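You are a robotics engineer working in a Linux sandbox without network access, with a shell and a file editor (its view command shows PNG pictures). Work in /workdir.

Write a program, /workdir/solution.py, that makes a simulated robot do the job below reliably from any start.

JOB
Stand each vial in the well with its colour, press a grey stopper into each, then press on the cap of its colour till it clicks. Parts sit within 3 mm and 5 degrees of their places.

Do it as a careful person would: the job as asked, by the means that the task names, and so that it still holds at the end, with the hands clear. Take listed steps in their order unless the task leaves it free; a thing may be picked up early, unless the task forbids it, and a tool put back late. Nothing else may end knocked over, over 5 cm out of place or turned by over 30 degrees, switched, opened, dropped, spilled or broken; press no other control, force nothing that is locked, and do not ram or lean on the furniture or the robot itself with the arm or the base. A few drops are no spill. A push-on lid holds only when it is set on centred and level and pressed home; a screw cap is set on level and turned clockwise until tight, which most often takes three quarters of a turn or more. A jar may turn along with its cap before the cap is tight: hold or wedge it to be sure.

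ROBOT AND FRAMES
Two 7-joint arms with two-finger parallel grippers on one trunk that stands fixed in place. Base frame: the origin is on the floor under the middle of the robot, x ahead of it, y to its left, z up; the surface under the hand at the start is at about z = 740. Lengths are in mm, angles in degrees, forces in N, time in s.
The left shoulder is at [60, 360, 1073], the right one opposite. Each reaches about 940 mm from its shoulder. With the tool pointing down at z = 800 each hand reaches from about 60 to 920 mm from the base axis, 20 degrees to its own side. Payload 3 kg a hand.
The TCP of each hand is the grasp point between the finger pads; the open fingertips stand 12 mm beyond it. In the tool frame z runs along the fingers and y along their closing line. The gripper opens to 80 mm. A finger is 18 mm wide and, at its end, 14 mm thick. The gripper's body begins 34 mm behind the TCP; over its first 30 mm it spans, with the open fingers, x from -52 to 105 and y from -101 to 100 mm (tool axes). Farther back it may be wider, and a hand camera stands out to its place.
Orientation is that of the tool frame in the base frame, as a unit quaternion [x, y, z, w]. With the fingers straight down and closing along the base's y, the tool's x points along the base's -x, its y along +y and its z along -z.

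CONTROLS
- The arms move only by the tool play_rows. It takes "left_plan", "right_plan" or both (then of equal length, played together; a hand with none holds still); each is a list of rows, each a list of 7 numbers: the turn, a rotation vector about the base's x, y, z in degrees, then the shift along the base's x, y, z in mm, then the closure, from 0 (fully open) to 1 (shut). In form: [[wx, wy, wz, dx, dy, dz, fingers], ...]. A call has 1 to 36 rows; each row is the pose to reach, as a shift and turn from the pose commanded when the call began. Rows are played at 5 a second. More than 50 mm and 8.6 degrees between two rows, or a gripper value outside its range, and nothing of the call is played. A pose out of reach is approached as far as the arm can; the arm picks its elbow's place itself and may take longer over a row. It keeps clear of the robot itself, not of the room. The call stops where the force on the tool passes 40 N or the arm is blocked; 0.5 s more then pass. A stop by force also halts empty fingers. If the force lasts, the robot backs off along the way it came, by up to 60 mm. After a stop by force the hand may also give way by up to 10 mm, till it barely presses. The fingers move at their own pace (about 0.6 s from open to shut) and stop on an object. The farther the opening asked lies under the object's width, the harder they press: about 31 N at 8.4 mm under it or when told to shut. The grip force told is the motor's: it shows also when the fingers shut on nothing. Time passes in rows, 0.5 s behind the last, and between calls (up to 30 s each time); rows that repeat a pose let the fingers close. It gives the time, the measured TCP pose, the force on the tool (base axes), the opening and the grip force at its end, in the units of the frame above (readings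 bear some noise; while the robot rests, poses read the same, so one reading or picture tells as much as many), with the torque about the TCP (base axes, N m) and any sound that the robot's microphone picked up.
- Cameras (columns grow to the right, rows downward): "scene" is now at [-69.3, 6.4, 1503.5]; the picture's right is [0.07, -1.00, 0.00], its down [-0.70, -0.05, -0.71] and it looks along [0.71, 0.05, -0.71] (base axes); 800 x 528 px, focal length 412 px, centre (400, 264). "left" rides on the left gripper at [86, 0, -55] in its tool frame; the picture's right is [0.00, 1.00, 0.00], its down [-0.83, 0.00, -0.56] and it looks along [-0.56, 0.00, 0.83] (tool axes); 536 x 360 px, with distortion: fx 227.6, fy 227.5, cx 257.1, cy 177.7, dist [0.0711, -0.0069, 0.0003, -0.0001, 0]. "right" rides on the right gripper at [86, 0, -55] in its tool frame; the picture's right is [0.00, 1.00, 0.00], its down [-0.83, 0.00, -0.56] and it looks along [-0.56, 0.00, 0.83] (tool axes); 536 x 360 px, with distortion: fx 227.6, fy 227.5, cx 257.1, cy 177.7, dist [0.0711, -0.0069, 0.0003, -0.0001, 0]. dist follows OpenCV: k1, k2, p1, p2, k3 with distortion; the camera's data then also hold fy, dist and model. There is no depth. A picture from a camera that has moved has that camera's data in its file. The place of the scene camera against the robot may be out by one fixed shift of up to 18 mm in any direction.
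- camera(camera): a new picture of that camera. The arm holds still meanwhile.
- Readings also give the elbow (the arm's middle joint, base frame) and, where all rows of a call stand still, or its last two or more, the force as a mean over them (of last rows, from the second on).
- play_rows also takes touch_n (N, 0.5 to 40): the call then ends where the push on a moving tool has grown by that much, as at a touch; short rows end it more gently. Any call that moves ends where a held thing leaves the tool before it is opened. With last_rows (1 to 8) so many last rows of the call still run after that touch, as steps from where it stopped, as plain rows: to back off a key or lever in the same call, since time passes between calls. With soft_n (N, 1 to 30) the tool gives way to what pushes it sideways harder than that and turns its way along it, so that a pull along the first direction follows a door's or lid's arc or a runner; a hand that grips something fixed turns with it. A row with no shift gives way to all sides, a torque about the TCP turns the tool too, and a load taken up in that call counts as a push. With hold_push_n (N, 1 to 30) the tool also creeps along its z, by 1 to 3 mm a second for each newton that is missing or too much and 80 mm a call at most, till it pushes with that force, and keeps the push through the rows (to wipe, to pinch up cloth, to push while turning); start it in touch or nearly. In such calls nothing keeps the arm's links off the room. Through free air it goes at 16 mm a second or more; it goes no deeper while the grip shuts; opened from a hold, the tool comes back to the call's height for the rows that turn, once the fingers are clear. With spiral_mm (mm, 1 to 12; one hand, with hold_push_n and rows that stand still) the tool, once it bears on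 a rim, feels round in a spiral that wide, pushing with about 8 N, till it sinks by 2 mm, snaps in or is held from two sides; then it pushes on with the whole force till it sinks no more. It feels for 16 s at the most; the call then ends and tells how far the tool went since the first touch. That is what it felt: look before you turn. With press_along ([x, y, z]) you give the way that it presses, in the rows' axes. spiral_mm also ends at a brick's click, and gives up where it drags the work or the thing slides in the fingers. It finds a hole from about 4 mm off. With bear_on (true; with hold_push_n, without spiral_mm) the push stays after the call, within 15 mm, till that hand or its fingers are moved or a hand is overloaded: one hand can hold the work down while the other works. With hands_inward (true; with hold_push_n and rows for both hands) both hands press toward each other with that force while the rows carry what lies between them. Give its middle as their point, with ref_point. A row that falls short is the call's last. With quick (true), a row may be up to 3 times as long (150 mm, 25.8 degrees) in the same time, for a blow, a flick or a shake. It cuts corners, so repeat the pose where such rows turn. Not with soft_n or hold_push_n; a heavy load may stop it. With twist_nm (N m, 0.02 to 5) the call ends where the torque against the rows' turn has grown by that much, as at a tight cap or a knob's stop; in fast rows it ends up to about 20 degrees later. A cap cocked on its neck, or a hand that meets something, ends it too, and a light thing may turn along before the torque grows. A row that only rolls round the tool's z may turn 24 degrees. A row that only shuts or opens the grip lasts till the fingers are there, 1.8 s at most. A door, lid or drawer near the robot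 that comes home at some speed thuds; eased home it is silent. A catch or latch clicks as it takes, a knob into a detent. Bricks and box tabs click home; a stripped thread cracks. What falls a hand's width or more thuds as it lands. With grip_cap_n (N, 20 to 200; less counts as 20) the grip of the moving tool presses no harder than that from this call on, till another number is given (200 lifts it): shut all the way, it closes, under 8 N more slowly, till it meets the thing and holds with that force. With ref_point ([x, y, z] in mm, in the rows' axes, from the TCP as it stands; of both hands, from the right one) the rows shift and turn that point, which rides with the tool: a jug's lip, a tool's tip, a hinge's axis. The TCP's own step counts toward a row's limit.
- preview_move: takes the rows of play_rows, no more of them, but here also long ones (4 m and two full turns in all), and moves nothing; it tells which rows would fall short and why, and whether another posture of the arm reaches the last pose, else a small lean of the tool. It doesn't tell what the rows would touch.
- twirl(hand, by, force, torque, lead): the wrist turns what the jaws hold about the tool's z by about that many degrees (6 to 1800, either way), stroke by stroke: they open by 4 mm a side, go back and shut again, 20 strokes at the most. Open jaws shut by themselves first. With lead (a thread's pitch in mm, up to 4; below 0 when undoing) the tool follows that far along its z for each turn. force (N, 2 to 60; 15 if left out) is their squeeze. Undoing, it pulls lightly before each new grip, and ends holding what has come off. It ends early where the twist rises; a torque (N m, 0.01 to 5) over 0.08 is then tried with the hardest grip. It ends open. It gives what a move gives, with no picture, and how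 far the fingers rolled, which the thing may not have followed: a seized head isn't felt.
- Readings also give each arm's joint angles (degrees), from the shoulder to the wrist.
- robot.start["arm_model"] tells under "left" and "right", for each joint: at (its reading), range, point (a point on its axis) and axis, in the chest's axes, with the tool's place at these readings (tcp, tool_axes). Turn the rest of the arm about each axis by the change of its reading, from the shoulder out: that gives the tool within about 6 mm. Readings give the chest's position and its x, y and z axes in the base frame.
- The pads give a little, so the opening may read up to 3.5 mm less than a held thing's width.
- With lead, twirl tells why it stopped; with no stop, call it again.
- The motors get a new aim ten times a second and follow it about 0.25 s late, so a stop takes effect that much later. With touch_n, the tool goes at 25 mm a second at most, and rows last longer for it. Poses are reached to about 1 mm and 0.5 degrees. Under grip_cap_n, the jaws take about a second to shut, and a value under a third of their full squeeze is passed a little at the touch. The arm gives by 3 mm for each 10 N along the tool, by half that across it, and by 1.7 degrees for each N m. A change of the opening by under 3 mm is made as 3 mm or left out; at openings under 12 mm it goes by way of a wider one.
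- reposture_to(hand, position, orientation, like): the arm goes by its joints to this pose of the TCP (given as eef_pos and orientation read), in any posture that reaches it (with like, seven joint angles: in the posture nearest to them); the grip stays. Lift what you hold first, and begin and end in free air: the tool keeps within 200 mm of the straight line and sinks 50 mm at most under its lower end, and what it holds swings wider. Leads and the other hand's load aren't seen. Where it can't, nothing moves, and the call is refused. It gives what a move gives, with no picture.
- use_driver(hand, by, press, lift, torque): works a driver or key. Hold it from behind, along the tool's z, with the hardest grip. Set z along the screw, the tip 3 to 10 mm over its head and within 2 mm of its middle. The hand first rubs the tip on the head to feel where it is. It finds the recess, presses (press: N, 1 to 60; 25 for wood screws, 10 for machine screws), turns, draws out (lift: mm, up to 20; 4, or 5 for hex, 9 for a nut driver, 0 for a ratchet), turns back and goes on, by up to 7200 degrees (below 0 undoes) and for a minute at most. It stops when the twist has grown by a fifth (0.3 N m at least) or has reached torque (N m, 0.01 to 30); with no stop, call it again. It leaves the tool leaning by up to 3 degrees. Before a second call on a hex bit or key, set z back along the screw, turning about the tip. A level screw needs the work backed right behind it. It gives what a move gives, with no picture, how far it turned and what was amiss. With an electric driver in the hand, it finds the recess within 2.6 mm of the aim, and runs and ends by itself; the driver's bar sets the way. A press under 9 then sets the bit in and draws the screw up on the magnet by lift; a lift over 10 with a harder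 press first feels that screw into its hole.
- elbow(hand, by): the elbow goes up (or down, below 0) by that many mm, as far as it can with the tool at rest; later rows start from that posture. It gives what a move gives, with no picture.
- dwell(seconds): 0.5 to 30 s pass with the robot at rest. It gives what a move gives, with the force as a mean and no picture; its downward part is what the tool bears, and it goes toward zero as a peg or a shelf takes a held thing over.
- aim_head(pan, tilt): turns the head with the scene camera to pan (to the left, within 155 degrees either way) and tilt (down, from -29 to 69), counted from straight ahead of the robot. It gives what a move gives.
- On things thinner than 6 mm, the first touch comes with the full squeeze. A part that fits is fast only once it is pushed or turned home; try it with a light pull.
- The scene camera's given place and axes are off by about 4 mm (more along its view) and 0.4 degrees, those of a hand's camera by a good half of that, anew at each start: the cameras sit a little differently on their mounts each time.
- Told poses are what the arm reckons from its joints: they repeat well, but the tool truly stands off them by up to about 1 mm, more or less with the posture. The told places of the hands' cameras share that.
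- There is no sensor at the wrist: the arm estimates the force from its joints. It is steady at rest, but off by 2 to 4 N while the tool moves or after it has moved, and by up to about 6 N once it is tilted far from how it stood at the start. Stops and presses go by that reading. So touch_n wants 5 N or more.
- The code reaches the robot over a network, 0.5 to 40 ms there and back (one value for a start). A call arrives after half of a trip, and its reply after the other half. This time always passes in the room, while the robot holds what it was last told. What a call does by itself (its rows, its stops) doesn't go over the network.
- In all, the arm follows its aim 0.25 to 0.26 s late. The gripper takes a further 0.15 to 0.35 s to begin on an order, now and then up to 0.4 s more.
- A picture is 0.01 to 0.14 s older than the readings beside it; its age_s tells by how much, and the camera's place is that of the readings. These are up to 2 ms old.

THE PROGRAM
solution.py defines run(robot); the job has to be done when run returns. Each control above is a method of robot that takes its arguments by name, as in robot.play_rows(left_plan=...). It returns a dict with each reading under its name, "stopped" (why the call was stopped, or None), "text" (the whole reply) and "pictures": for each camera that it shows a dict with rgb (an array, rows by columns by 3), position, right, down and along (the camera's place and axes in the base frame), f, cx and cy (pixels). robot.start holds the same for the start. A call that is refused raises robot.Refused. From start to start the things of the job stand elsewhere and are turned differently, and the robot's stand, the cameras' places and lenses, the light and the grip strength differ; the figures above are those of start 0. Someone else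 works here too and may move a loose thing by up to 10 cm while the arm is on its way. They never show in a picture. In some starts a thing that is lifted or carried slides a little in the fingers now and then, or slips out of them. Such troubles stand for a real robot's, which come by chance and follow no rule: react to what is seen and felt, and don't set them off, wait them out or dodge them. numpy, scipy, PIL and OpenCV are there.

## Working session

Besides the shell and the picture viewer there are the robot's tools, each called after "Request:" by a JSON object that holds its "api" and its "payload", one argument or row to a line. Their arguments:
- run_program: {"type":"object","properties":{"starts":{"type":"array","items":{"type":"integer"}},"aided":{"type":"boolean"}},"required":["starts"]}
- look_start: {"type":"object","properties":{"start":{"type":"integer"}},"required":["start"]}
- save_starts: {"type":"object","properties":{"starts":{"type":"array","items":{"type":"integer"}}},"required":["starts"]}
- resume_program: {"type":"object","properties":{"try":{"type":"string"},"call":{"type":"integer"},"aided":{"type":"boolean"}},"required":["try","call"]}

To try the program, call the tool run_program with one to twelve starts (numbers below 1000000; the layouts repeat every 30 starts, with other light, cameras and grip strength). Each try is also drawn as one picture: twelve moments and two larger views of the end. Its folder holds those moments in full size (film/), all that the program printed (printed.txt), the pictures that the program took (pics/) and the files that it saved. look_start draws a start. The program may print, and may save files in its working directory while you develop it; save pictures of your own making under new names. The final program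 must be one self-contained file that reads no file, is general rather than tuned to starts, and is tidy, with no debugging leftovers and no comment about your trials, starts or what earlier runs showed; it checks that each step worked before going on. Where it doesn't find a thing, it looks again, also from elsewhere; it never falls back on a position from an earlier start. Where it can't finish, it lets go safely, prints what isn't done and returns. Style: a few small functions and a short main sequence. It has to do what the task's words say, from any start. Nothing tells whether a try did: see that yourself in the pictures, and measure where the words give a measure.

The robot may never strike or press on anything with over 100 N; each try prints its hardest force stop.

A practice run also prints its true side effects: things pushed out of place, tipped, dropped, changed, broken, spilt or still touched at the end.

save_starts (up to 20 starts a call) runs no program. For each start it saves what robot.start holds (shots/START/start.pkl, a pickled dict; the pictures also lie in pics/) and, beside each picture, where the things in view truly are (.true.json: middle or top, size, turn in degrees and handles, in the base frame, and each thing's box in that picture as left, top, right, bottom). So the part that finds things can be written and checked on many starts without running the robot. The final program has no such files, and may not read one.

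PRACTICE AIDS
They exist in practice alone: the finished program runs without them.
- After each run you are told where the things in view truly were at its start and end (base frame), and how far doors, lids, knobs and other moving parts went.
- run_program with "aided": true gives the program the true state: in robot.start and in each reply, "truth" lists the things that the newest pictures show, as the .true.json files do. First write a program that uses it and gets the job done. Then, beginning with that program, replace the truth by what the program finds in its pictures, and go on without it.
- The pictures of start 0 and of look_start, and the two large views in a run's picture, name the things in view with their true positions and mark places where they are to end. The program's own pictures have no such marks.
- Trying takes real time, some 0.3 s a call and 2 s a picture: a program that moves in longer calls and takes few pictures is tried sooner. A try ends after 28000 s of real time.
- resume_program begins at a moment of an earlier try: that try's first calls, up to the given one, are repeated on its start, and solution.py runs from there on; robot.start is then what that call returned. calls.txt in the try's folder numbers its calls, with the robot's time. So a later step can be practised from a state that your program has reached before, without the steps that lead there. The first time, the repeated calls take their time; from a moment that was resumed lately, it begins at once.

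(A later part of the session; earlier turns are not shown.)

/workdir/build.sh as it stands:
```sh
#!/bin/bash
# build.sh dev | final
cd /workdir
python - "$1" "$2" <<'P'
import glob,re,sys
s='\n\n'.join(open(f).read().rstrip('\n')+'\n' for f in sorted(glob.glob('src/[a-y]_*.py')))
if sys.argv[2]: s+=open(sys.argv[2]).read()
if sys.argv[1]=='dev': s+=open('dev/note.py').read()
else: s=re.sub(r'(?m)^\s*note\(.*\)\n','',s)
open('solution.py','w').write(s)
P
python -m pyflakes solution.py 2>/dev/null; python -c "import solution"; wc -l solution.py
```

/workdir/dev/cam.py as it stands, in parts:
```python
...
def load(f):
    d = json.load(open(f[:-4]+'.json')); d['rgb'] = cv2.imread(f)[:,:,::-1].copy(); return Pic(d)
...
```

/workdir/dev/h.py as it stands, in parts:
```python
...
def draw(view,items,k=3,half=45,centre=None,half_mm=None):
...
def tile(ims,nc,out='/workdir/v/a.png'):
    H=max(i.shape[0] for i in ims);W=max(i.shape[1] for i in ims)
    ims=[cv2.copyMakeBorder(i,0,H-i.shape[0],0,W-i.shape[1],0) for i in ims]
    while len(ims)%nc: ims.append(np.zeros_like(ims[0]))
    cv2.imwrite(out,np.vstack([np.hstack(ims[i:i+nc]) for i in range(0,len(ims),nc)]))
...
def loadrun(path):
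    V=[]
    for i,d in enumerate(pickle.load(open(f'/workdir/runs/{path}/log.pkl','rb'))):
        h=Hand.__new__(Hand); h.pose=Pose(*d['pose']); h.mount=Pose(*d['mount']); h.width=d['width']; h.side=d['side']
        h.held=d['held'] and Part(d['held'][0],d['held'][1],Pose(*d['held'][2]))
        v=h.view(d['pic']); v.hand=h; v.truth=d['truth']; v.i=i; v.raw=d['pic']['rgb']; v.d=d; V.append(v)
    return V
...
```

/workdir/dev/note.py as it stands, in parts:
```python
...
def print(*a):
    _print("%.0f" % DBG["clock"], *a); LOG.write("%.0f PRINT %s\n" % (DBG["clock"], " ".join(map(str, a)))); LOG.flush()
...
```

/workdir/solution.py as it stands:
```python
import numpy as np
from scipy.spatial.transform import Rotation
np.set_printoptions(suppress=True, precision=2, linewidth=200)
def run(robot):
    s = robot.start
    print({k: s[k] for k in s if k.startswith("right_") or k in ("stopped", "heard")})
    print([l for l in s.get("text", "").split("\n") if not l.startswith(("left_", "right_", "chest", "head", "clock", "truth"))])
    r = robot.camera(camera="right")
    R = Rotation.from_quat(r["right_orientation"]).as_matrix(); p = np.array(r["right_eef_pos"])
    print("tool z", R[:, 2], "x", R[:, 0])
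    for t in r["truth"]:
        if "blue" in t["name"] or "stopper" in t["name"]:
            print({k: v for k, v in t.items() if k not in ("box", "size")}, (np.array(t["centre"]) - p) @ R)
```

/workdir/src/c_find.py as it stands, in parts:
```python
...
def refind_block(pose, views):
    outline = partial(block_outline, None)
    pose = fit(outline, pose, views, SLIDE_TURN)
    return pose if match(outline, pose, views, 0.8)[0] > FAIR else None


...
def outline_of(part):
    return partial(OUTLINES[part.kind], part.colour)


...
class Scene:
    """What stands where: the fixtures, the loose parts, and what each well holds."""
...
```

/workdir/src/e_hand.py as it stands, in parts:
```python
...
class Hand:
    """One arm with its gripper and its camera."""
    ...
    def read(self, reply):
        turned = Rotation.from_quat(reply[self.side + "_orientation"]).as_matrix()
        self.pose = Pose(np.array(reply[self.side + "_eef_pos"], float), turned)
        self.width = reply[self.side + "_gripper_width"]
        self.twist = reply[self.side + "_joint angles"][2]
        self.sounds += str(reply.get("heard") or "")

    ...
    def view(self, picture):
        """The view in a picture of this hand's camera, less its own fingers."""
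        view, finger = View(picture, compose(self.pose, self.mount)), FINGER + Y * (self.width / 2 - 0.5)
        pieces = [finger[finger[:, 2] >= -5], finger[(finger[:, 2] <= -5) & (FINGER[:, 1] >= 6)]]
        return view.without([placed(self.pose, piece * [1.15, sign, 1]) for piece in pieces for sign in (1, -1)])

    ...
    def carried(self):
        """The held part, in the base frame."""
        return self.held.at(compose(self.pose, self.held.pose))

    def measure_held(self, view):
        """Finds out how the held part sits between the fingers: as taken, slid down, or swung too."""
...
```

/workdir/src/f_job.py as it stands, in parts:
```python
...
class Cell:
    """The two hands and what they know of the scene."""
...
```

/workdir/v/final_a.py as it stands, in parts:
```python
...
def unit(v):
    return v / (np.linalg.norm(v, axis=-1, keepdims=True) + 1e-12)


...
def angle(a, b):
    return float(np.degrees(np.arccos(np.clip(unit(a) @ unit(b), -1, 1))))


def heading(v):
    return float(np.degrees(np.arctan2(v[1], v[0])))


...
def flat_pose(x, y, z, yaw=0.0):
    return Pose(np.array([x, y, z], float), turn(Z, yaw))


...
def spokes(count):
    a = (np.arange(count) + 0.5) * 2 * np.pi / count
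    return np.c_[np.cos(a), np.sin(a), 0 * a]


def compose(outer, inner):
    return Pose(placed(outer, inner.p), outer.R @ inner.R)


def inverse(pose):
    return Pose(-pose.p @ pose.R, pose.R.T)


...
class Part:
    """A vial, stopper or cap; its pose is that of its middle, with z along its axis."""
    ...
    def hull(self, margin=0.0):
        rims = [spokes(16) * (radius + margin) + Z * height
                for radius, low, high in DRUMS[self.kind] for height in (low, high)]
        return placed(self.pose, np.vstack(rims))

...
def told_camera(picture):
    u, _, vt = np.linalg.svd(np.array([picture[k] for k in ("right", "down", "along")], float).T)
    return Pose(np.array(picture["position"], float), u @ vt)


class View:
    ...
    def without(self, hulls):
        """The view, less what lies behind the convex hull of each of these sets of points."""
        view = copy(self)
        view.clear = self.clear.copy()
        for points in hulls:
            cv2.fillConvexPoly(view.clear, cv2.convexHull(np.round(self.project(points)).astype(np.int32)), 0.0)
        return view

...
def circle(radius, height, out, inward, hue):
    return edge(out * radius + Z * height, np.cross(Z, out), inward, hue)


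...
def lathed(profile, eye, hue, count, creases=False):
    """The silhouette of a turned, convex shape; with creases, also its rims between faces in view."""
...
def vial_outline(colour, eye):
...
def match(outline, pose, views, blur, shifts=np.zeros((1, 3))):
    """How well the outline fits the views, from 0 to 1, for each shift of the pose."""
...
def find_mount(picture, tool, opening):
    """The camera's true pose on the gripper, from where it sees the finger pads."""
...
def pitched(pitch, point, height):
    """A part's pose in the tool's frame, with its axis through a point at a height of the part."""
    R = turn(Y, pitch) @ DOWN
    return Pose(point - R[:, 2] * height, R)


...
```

Request:
{"api": "resume_program", "payload": {
  "try": "019_start4211",
  "call": 129,
  "aided": true
}}

```text
start 4211: the program crashed; ended at 247 s after 1 calls; force stops 0; side effects: wv cap blue is still touched; picture: runs/022_start4211/film.png
truly, at the start (base frame, mm): capping block middle [619.0, 34.0, 763.0], turned -96.0 degrees; red label vial middle [739.0, 155.0, 796.0], turned -60.0 degrees; green label vial middle [638.0, 371.0, 796.0], turned -87.0 degrees; blue label vial middle [744.0, 368.0, 796.0], turned 134.0 degrees; vial stopper middle [581.0, -192.0, 755.0], turned 23.0 degrees; vial stopper middle [658.0, -342.0, 755.0], turned -27.0 degrees; vial stopper middle [572.0, -336.0, 755.0], turned 101.0 degrees; red vial cap middle [738.0, -213.0, 755.0], turned 55.0 degrees; green vial cap middle [745.0, -22.0, 756.0], turned 121.0 degrees; blue vial cap middle [611.0, -271.0, 756.0], turned 156.0 degrees; vial kit board middle [619.0, 34.0, 744.0], turned -96.0 degrees
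truly, at the end (base frame, mm): capping block middle [619.0, 34.0, 763.0], turned -96.0 degrees; red label vial middle [628.0, 112.0, 802.0], turned -60.0 degrees; green label vial middle [620.0, 35.0, 802.0], turned -87.0 degrees; blue label vial middle [611.0, -44.0, 802.0], turned 134.0 degrees; vial stopper middle [611.0, -44.0, 847.0], turned 22.0 degrees; vial stopper middle [628.0, 112.0, 847.0], turned 87.0 degrees; red vial cap middle [738.0, -213.0, 755.0], turned 55.0 degrees; green vial cap middle [620.0, 35.0, 849.0], turned 122.0 degrees; blue vial cap middle [614.0, -41.0, 860.0], turned 155.0 degrees; vial kit board middle [619.0, 34.0, 744.0], turned -96.0 degrees; vial leaflet middle [927.0, -31.0, 873.0], turned -85.0 degrees
{'stopped': "stopped in row 8 (right hand): the force on the tool changed by as much as was asked; the commanded pose now lies on the row's line, as far along as the tool got", 'right_eef_pos': [614.2, -40.6, 869.8], 'right_orientation': [-0.384, 0.919, -0.033, -0.08], 'right_ft_force': [0.1, 0.0, 2.4], 'right_wrist_torque': [0.09, 0.07, 0.09], 'right_gripper_width': 38.0, 'right_gripper_force': 42.7, 'right_joint angles': [21.3, 35.2, 10.6, 97.4, -10.2, 57.9, -8.7], 'right_elbow': [285.9, -254.9, 1283.9]}
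["right joints allow a turn about the tool's z of: [160.0, -220.0]", "stopped in row 8 (right hand): the force on the tool changed by as much as was asked; the commanded pose now lies on the row's line, as far along as the tool got"]
Traceback (most recent call last):
  File "solution.py", line 9, in run
    R = Rotation.from_quat(r["right_orientation"]).as_matrix(); p = np.array(r["right_eef_pos"])
                           ~^^^^^^^^^^^^^^^^^^^^^
KeyError: 'right_orientation'
```

Request:
{"api": "resume_program", "payload": {
  "try": "019_start4211",
  "call": 130,
  "aided": true
}}

```text
start 4211: the program crashed; ended at 264 s after 1 calls; force stops 0; side effects: wv cap blue is still touched; picture: runs/023_start4211/film.png
truly, at the start (base frame, mm): capping block middle [619.0, 34.0, 763.0], turned -96.0 degrees; red label vial middle [739.0, 155.0, 796.0], turned -60.0 degrees; green label vial middle [638.0, 371.0, 796.0], turned -87.0 degrees; blue label vial middle [744.0, 368.0, 796.0], turned 134.0 degrees; vial stopper middle [581.0, -192.0, 755.0], turned 23.0 degrees; vial stopper middle [658.0, -342.0, 755.0], turned -27.0 degrees; vial stopper middle [572.0, -336.0, 755.0], turned 101.0 degrees; red vial cap middle [738.0, -213.0, 755.0], turned 55.0 degrees; green vial cap middle [745.0, -22.0, 756.0], turned 121.0 degrees; blue vial cap middle [611.0, -271.0, 756.0], turned 156.0 degrees; vial kit board middle [619.0, 34.0, 744.0], turned -96.0 degrees
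truly, at the end (base frame, mm): capping block middle [619.0, 34.0, 763.0], turned -96.0 degrees; red label vial middle [628.0, 112.0, 802.0], turned -60.0 degrees; green label vial middle [620.0, 35.0, 802.0], turned -87.0 degrees; blue label vial middle [612.0, -41.0, 804.0], turned 136.0 degrees; vial stopper middle [628.0, 112.0, 847.0], turned 87.0 degrees; red vial cap middle [739.0, -213.0, 755.0], turned 55.0 degrees; green vial cap middle [620.0, 35.0, 849.0], turned 122.0 degrees; blue vial cap middle [616.0, -36.0, 856.0], turned 150.0 degrees; vial kit board middle [619.0, 34.0, 744.0], turned -96.0 degrees; vial leaflet middle [927.0, -31.0, 873.0], turned -85.0 degrees
{'stopped': None, 'right_eef_pos': [616.4, -35.1, 864.7], 'right_orientation': [-0.385, 0.918, -0.036, -0.093], 'right_ft_force': [-2.8, -3.1, 9.9], 'right_mean force': [0.47, -0.74, 9.28], 'right_wrist_torque': [-0.31, 0.07, -0.23], 'right_gripper_width': 37.7, 'right_gripper_force': 41.3, 'right_joint angles': [22.0, 37.4, 10.6, 94.3, -10.3, 60.5, -8.5], 'right_elbow': [292.0, -250.0, 1275.3]}
["right joints allow a turn about the tool's z of: [160.0, -220.0]", 'the right tool went since the first touch: [2.0, 5.7, -2.2]']
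Traceback (most recent call last):
  File "solution.py", line 9, in run
    R = Rotation.from_quat(r["right_orientation"]).as_matrix(); p = np.array(r["right_eef_pos"])
                           ~^^^^^^^^^^^^^^^^^^^^^
KeyError: 'right_orientation'
```

```bash
cd /workdir && ./build.sh final && cat runs/019_start4211/pics/155_right.json && cat dev/h.py && cat > t40.py <<'EOF'
import json, numpy as np, sys
from PIL import Image, ImageDraw
import solution as S
from solution import *
np.set_printoptions(suppress=True, precision=2, linewidth=200)
def pic(f):
    d=json.load(open(f+'.json')); d['rgb']=np.array(Image.open(f+'.png').convert('RGB')); return d
D='runs/019_start4211/pics/'
p0=pic(D+'000_right'); p=pic(D+'155_right')
print({k:v for k,v in p0.items() if k!='rgb'})
EOF
python3 t40.py
```

```text
1306 solution.py
{"position": [558.2, -95.5, 981.2], "right": [-0.7057, 0.7085, 0.0015], "down": [0.6463, 0.6429, 0.411], "along": [0.2902, 0.291, -0.9116], "f": 227.6, "cx": 257.1, "cy": 177.7, "fy": 227.5, "dist": [0.0711, -0.0069, 0.0003, -0.0001, 0], "model": "radial", "age_s": 0.019}import pickle,glob,json,time,sys,os
from functools import partial
for f in sorted(glob.glob('/workdir/src/[a-y]_*.py')): exec(compile(open(f).read(),f,'exec'))
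np.set_printoptions(suppress=True,precision=2,linewidth=160)
def tool_of(r,h): return Pose(np.array(r[h+'_eef_pos'],float),Rotation.from_quat(r[h+'_orientation']).as_matrix())
NOM=np.array([85.6,0,-54.1])
def fixes(start):
    out={}
    for h in ('left','right'):
        pic=start['pictures'][h]; t=tool_of(start,h); told=told_camera(pic)
        m,s=find_mount(pic,t,start[h+'_gripper_width']),1
        out[h]=((told.p-placed(t,NOM),t.R.T@told.R),m,s)
    return out
def mkview(pic,fx,opening=80):
    told=told_camera(pic); R=told.R@fx[0][1].T; tool=Pose(told.p-fx[0][0]-R@NOM,R)
    v=View(pic,compose(tool,fx[1]))
    return v.without([placed(tool,[[x,sd*(opening/2+y),z] for x in (-11,12) for y,z in q]) for sd in (1,-1) for q in (((-1.5,13),(16,13),(-1.5,-6),(16,-6)),((6,-5),(16,-5),(10,-34),(30,-34),(30,-20)))])
def loadlog(s):
    log=pickle.load(open(f'/workdir/runs/008_start{s}/log.pkl','rb')); fx=fixes(log[0]); V=[]
    for r in log:
        for h,p in r['pictures'].items():
            if h!='scene':
                v=mkview(p,fx[h]); v.tag=r['tag']; v.h=h; v.truth=r['truth']; V.append(v)
    return V
def draw(view,items,k=3,half=45,centre=None,half_mm=None):
    c=view.project(items[0][1].p if centre is None else centre)
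    if half_mm: hp=half_mm*view.scale(items[0][1].p); k=half*k/hp; half=hp
    n=int(round(2*half*k))
    M=np.array([[k,0,-(c[0]-half)*k],[0,k,-(c[1]-half)*k]])
    im=cv2.warpAffine(np.clip(view.rgb*view.clear[...,None].clip(.6,1)*215,0,255).astype(np.uint8)[:,:,::-1].copy(),M,(n,n),flags=cv2.INTER_CUBIC)
    for o,pose in items:
        for u in trace(o,pose,view)[1]:
            q=M@[*u,1]; cv2.circle(im,(int(q[0]*16),int(q[1]*16)),20,(0,255,255),-1,cv2.LINE_AA,4)
    return im
def tile(ims,nc,out='/workdir/v/a.png'):
    H=max(i.shape[0] for i in ims);W=max(i.shape[1] for i in ims)
    ims=[cv2.copyMakeBorder(i,0,H-i.shape[0],0,W-i.shape[1],0) for i in ims]
    while len(ims)%nc: ims.append(np.zeros_like(ims[0]))
    cv2.imwrite(out,np.vstack([np.hstack(ims[i:i+nc]) for i in range(0,len(ims),nc)]))
STARTS=[31,33,42,44,49,51,55,57]
def loadshot(s):
    st=pickle.load(open(f'/workdir/shots/{s}/start.pkl','rb')); fx=fixes(st); V=[]
    for h in ('left','right'):
        v=mkview(st['pictures'][h],fx[h]); v.h=h; v.tag='start'; V.append(v)
    return V
def truth(s):
    T={}
    for c in ['scene','left','right']:
        for t in json.load(open(f'/workdir/shots/{s%30}/pics/000_{c}.true.json'))['things']: T[(t['name'],tuple(t['centre']))]=t
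    return list(T.values())

def loadsets():
    out=[]
    for s,L in pickle.load(open('/workdir/v/sets.pkl','rb')):
        V=[]
        for d in L:
            v=View.__new__(View); v.__dict__.update(d); V.append(v)
        out.append((s,V))
    return out
def load9(s):
    log=pickle.load(open(f'/workdir/runs/009_start{s}/log.pkl','rb')); fx=fixes(log[0]); V=[]
    for r in log[1:]:
        for h,p in r['pictures'].items():
            v=mkview(p,fx[h]); v.tag=r['tag']; v.h=h; v.tool=Pose(*r['tool']); v.joints=r['joints']; v.told=told_camera(p); v.fx=fx[h]; v.age=p.get('age_s'); V.append(v)
    return V
def note(*a): pass
def loadrun(path):
    V=[]
    for i,d in enumerate(pickle.load(open(f'/workdir/runs/{path}/log.pkl','rb'))):
        h=Hand.__new__(Hand); h.pose=Pose(*d['pose']); h.mount=Pose(*d['mount']); h.width=d['width']; h.side=d['side']
        h.held=d['held'] and Part(d['held'][0],d['held'][1],Pose(*d['held'][2]))
        v=h.view(d['pic']); v.hand=h; v.truth=d['truth']; v.i=i; v.raw=d['pic']['rgb']; v.d=d; V.append(v)
    return V
def tpart(v,part):
    nm = {"vial": part.colour + " label vial", "cap": part.colour + " vial cap", "stopper": "vial stopper"}[part.kind]
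    c = [t for t in v.truth if t["name"] == nm]
    return min(c, key=lambda t: np.linalg.norm(part.pose.p - t["centre"])) if c else None
{'position': [449.4, -191.5, 1074.5], 'right': [0.0, 1.0, 0.0013], 'down': [0.8272, -0.0008, 0.5619], 'along': [0.5619, 0.001, -0.8272], 'f': 227.6, 'cx': 257.1, 'cy': 177.7, 'fy': 227.5, 'dist': [0.0711, -0.0069, 0.0003, -0.0001, 0], 'model': 'radial', 'age_s': 0.025}
```

```bash
cd /workdir && cat > t40.py <<'EOF'
exec(open('dev/h.py').read())
from PIL import Image
def pic(f):
    d=json.load(open(f+'.json')); d['rgb']=np.array(Image.open(f+'.png').convert('RGB')); return d
D='runs/019_start4211/pics/'
p0=pic(D+'000_right'); p=pic(D+'155_right')
tool=Pose(np.array([611.9,-43.1,913.3]),Rotation.from_quat([-0.38,0.921,-0.033,-0.081]).as_matrix())
c=compose(inverse(tool),told_camera(p)); print(c.p)
t0=compose(told_camera(p0),inverse(c))
h=Hand.__new__(Hand); h.side='right'; h.mount=find_mount(p0,t0,80); h.pose=tool; h.width=38.1
print('mount',h.mount.p)
h.held=Part('cap','blue',pitched(10,3.5*Z,-4+8.7*np.cos(np.radians(10))+9*np.sin(np.radians(10))))
print(h.carried().pose.p,h.carried().tilt)
if h.carried().tilt>5:
    h.held=Part('cap','blue',pitched(-10,3.5*Z,-4+8.7*np.cos(np.radians(10))+9*np.sin(np.radians(10)))); print(h.carried().pose.p,h.carried().tilt)
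def note(what,*a):
    if what=='held':
        h,part,found,pose=a
        for v,q in found: print('  held',(q.p-part.pose.p)@h.pose.R,angle(q.R[:,2],Z),round(v,3))
    if what=='vial': print('vial',a[1].pose.p,a[2])
    if what=='block': print('block',a[1].p,heading(a[1].R[:,0]))
v=h.view(p); h.measure_held(v); print('carried',h.carried().pose.p,h.carried().tilt)
cell=Cell.__new__(Cell)
cell.scene=Scene(flat_pose(619,34,749,-6),flat_pose(927,-31,740,5),flat_pose(619.5,34.3,777,-96),[s for s in STEPS if s[0]!='cap']+[('cap','green')])
v2=v.without([h.carried().hull(2)])
seat=cell.aim(v2,'cap','blue'); print('seat',seat.pose.p, 'nominal', cell.scene.seat('cap','blue').pose.p)
vial=cell.scene.seat('vial','blue'); seen=vial.at(Pose(np.r_[seat.pose.p[:2],802],vial.pose.R))
tile([draw(v2,[(outline_of(seen),seen.pose)],k=6,half=60),draw(v,[(outline_of(h.carried()),h.carried().pose)],k=5,half=72)],2)
EOF
python3 t40.py
```

```text
[ 85.71   0.76 -53.79]
mount [ 82.54  -0.78 -47.85]
[609.97 -45.01 904.09] 20.033977629711984
[611.46 -43.53 903.72] 0.05582835015289025
  held [ 0.01 -0.03 -0.07] 0.05582835015289025 0.833
  held [ 0.01 -0.03 -0.08] 0.05582835015289025 0.832
  held [-0.59 -0.03  0.26] 0.06041591095413719 0.84
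carried [611.48 -43.55 903.79] 0.05582835015941856
block [618.92  34.79 777.  ] -95.87978069164458
vial [613.41 -41.07 802.  ] 0.5701969265937805
seat [613.41 -41.07 850.5 ] nominal [610.93 -42.8  850.5 ]
```

View /workdir/v/a.png

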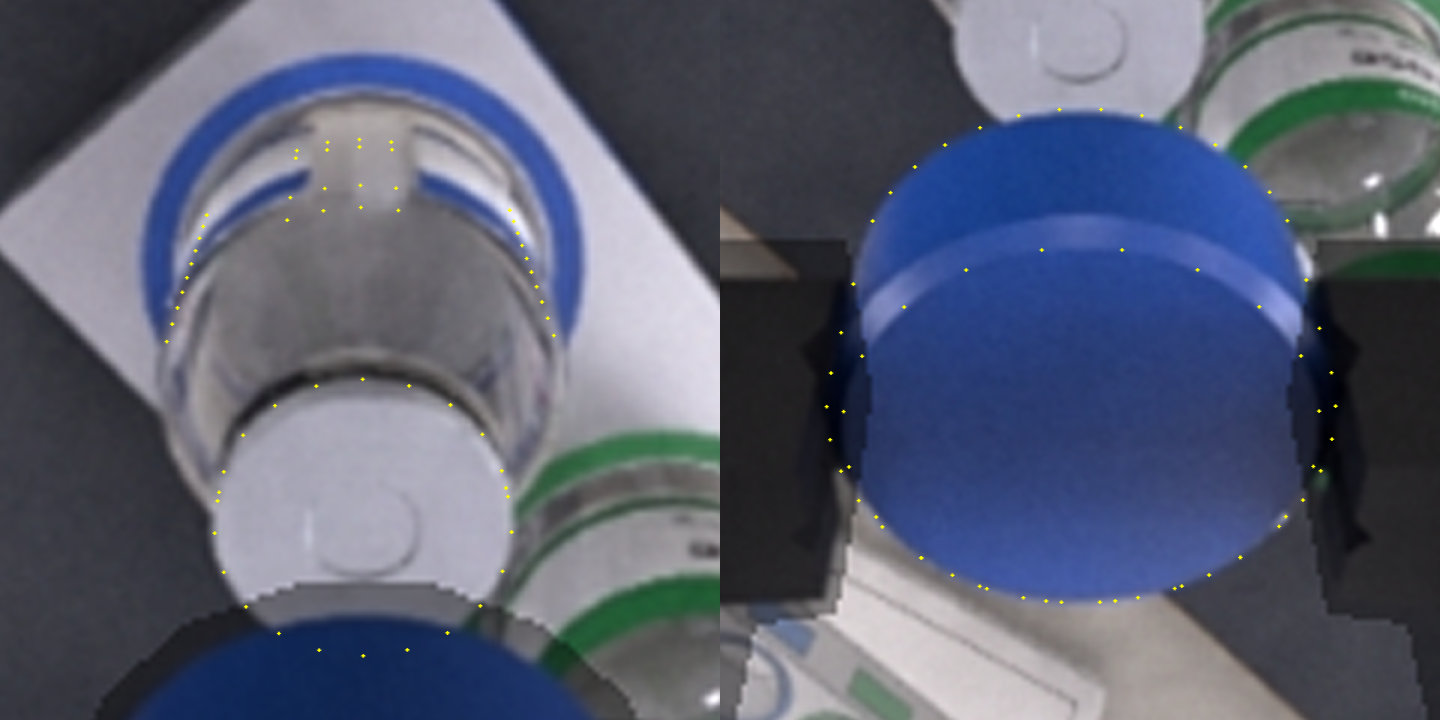

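```bash
cd /workdir && ls runs | sed 's/_.*//' | sort | uniq -c | tr '\n' ' '; cat > t41.py <<'EOF'
exec(open('dev/h.py').read())
from multiprocessing import Pool
def job(path):
    out=[]
    for v in loadrun(path):
        h=v.hand
        if not h.held or h.held.kind=='vial': continue
        blk=[t for t in v.truth if t['name']=='capping block']
        vs=[t for t in v.truth if 'label vial' in t['name'] and np.linalg.norm((np.array(t['centre'])-h.carried().pose.p)[:2])<20]
        if not blk or not vs: continue
        st=[t for t in v.truth if t['name']=='vial stopper' and np.linalg.norm((np.array(t['centre'])-vs[0]['centre'])[:2])<6 and t['centre'][2]<850]
        out.append(dict(run=path,i=v.i,kind=h.held.kind,block=blk[0],vial=vs[0],stopper=st[0] if st else None,d=v.d))
    return out
paths=[os.path.basename(p) for pre in ('014','015','016','020') for p in sorted(glob.glob(f'runs/{pre}_*'))]
with Pool(8) as P: R=sum(P.map(job,paths),[])
pickle.dump(R,open('v/aims.pkl','wb'))
print(len(R)); r=[r for r in R if r['stopper']][0]; print(r['block'],r['vial'],r['stopper'])
print('stopper z',np.percentile([r['stopper']['centre'][2] for r in R if r['stopper']],[0,10,50,90,100]))
print('vial z',np.percentile([r['vial']['centre'][2] for r in R],[0,10,50,90,100]),'tilt',np.percentile([r['vial']['tilt'] for r in R],[0,50,90,100]))
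EOF
nproc; python3 t41.py
```

```text
      1 002       1 004       1 005       1 006       1 007       8 008       4 009       1 010       4 011       4 012       8 013       8 014      12 015      12 016       8 017      12 018      12 019       2 020       1 021       1 022       1 023 2
206
{'name': 'capping block', 'centre': [676.0, 43.0, 763.0], 'size': [240.0, 80.0, 28.0], 'yaw': 179.0, 'tilt': 0, 'foot_top_z': [749.0, 777.0]} {'name': 'blue label vial', 'centre': [598.0, 44.0, 802.0], 'size': [52.0, 52.0, 94.0], 'yaw': 86.0, 'tilt': 0, 'foot_top_z': [755.0, 849.0]} {'name': 'vial stopper', 'centre': [598.0, 44.0, 847.0], 'size': [31.0, 31.0, 13.0], 'yaw': 138.0, 'tilt': 0, 'foot_top_z': [841.0, 854.0]}
stopper z [847. 847. 847. 847. 847.]
vial z [802. 802. 802. 802. 802.] tilt [0. 0. 0. 0.]
```

```bash
cd /workdir && cat > t42.py <<'EOF'
exec(open('dev/h.py').read())
R=pickle.load(open('v/aims.pkl','rb'))
def stoppered(colour,eye,rise=45.5):
    v=vial_outline(colour,eye); v=v[v[:,0,2]<LIP[0][1]+0.1]
    return np.vstack([v,lathed([(r,z+rise) for r,z in FLANGE],eye,'any',32)])
def stoppered_top(colour,eye,rise=45.5):
    v=vial_outline(colour,eye); v=v[v[:,0,2]<LIP[0][1]-1]
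    out=spokes(32)
    return np.vstack([v,circle(FLANGE[1][0],FLANGE[1][1]+rise,out,-out,'any')])
VAR={'cur':vial_outline,'st':stoppered,'top':stoppered_top}
res=[]
for r in R:
    d=r['d']; h=Hand.__new__(Hand); h.pose=Pose(*d['pose']); h.mount=Pose(*d['mount']); h.width=d['width']; h.side=d['side']
    h.held=Part(d['held'][0],d['held'][1],Pose(*d['held'][2])); v=h.view(d['pic'])
    col=r['vial']['name'].split()[0]
    sc=Scene(None,None,flat_pose(*r['block']['centre'][:2],777,r['block']['yaw']),[s for s in STEPS if s[0]=='vial' or (s[0]=='stopper' and r['kind']=='cap')])
    v=v.without([h.carried().hull(2)])
    sc.block=refind_block(sc.block,[v.without([sc.seat(*s).hull(2) for s in sc.fitted])])
    vial=sc.seat('vial',col); T=np.array(r['vial']['centre'])
    x=unit(h.pose.R[:,0]*[1,1,0]); B=np.c_[x,np.cross(Z,x)]
    e={'block':((vial.pose.p-T)@B,0)}
    for k,o in VAR.items():
        if k!='cur' and r['kind']!='cap': continue
        o=partial(o,col); p=fit(o,vial.pose,[v],SLIDE,(3,2,1.2,1)); e[k]=((p.p-T)@B,match(o,p,[v],0.5)[0])
    res.append((r,e))
for kind in ('stopper','cap'):
    for k in ('block',*VAR):
        E=np.array([[*e[k][0],e[k][1]] for r,e in res if r['kind']==kind and k in e])
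        if len(E): print(kind,k,len(E),'mean',E[:,:2].mean(0),'sd',E[:,:2].std(0),'max',np.sort(np.hypot(*E.T[:2]))[-6:],'score',np.percentile(E[:,2],[0,10,50]))
EOF
python3 t42.py
```

```text
stopper block 102 mean [-0.12 -0.19] sd [0.64 0.75] max [1.72 1.79 1.8  1.87 2.11 2.21] score [0. 0. 0.]
stopper cur 102 mean [-0.43 -0.01] sd [0.58 0.63] max [1.7  1.77 1.82 1.9  2.02 2.34] score [0.4  0.48 0.58]
cap block 104 mean [-0.04 -0.24] sd [0.74 0.68] max [1.93 1.93 2.04 2.05 2.3  2.56] score [0. 0. 0.]
cap cur 104 mean [-0.44  0.02] sd [0.73 0.68] max [1.66 1.82 1.9  2.25 2.42 4.05] score [0.33 0.42 0.52]
cap st 104 mean [-0.06 -0.06] sd [0.66 0.58] max [1.49 1.69 1.8  1.85 2.04 2.16] score [0.48 0.56 0.65]
cap top 104 mean [ 0.18 -0.04] sd [0.81 0.59] max [1.85 1.95 2.1  2.21 2.29 2.44] score [0.43 0.53 0.62]
```

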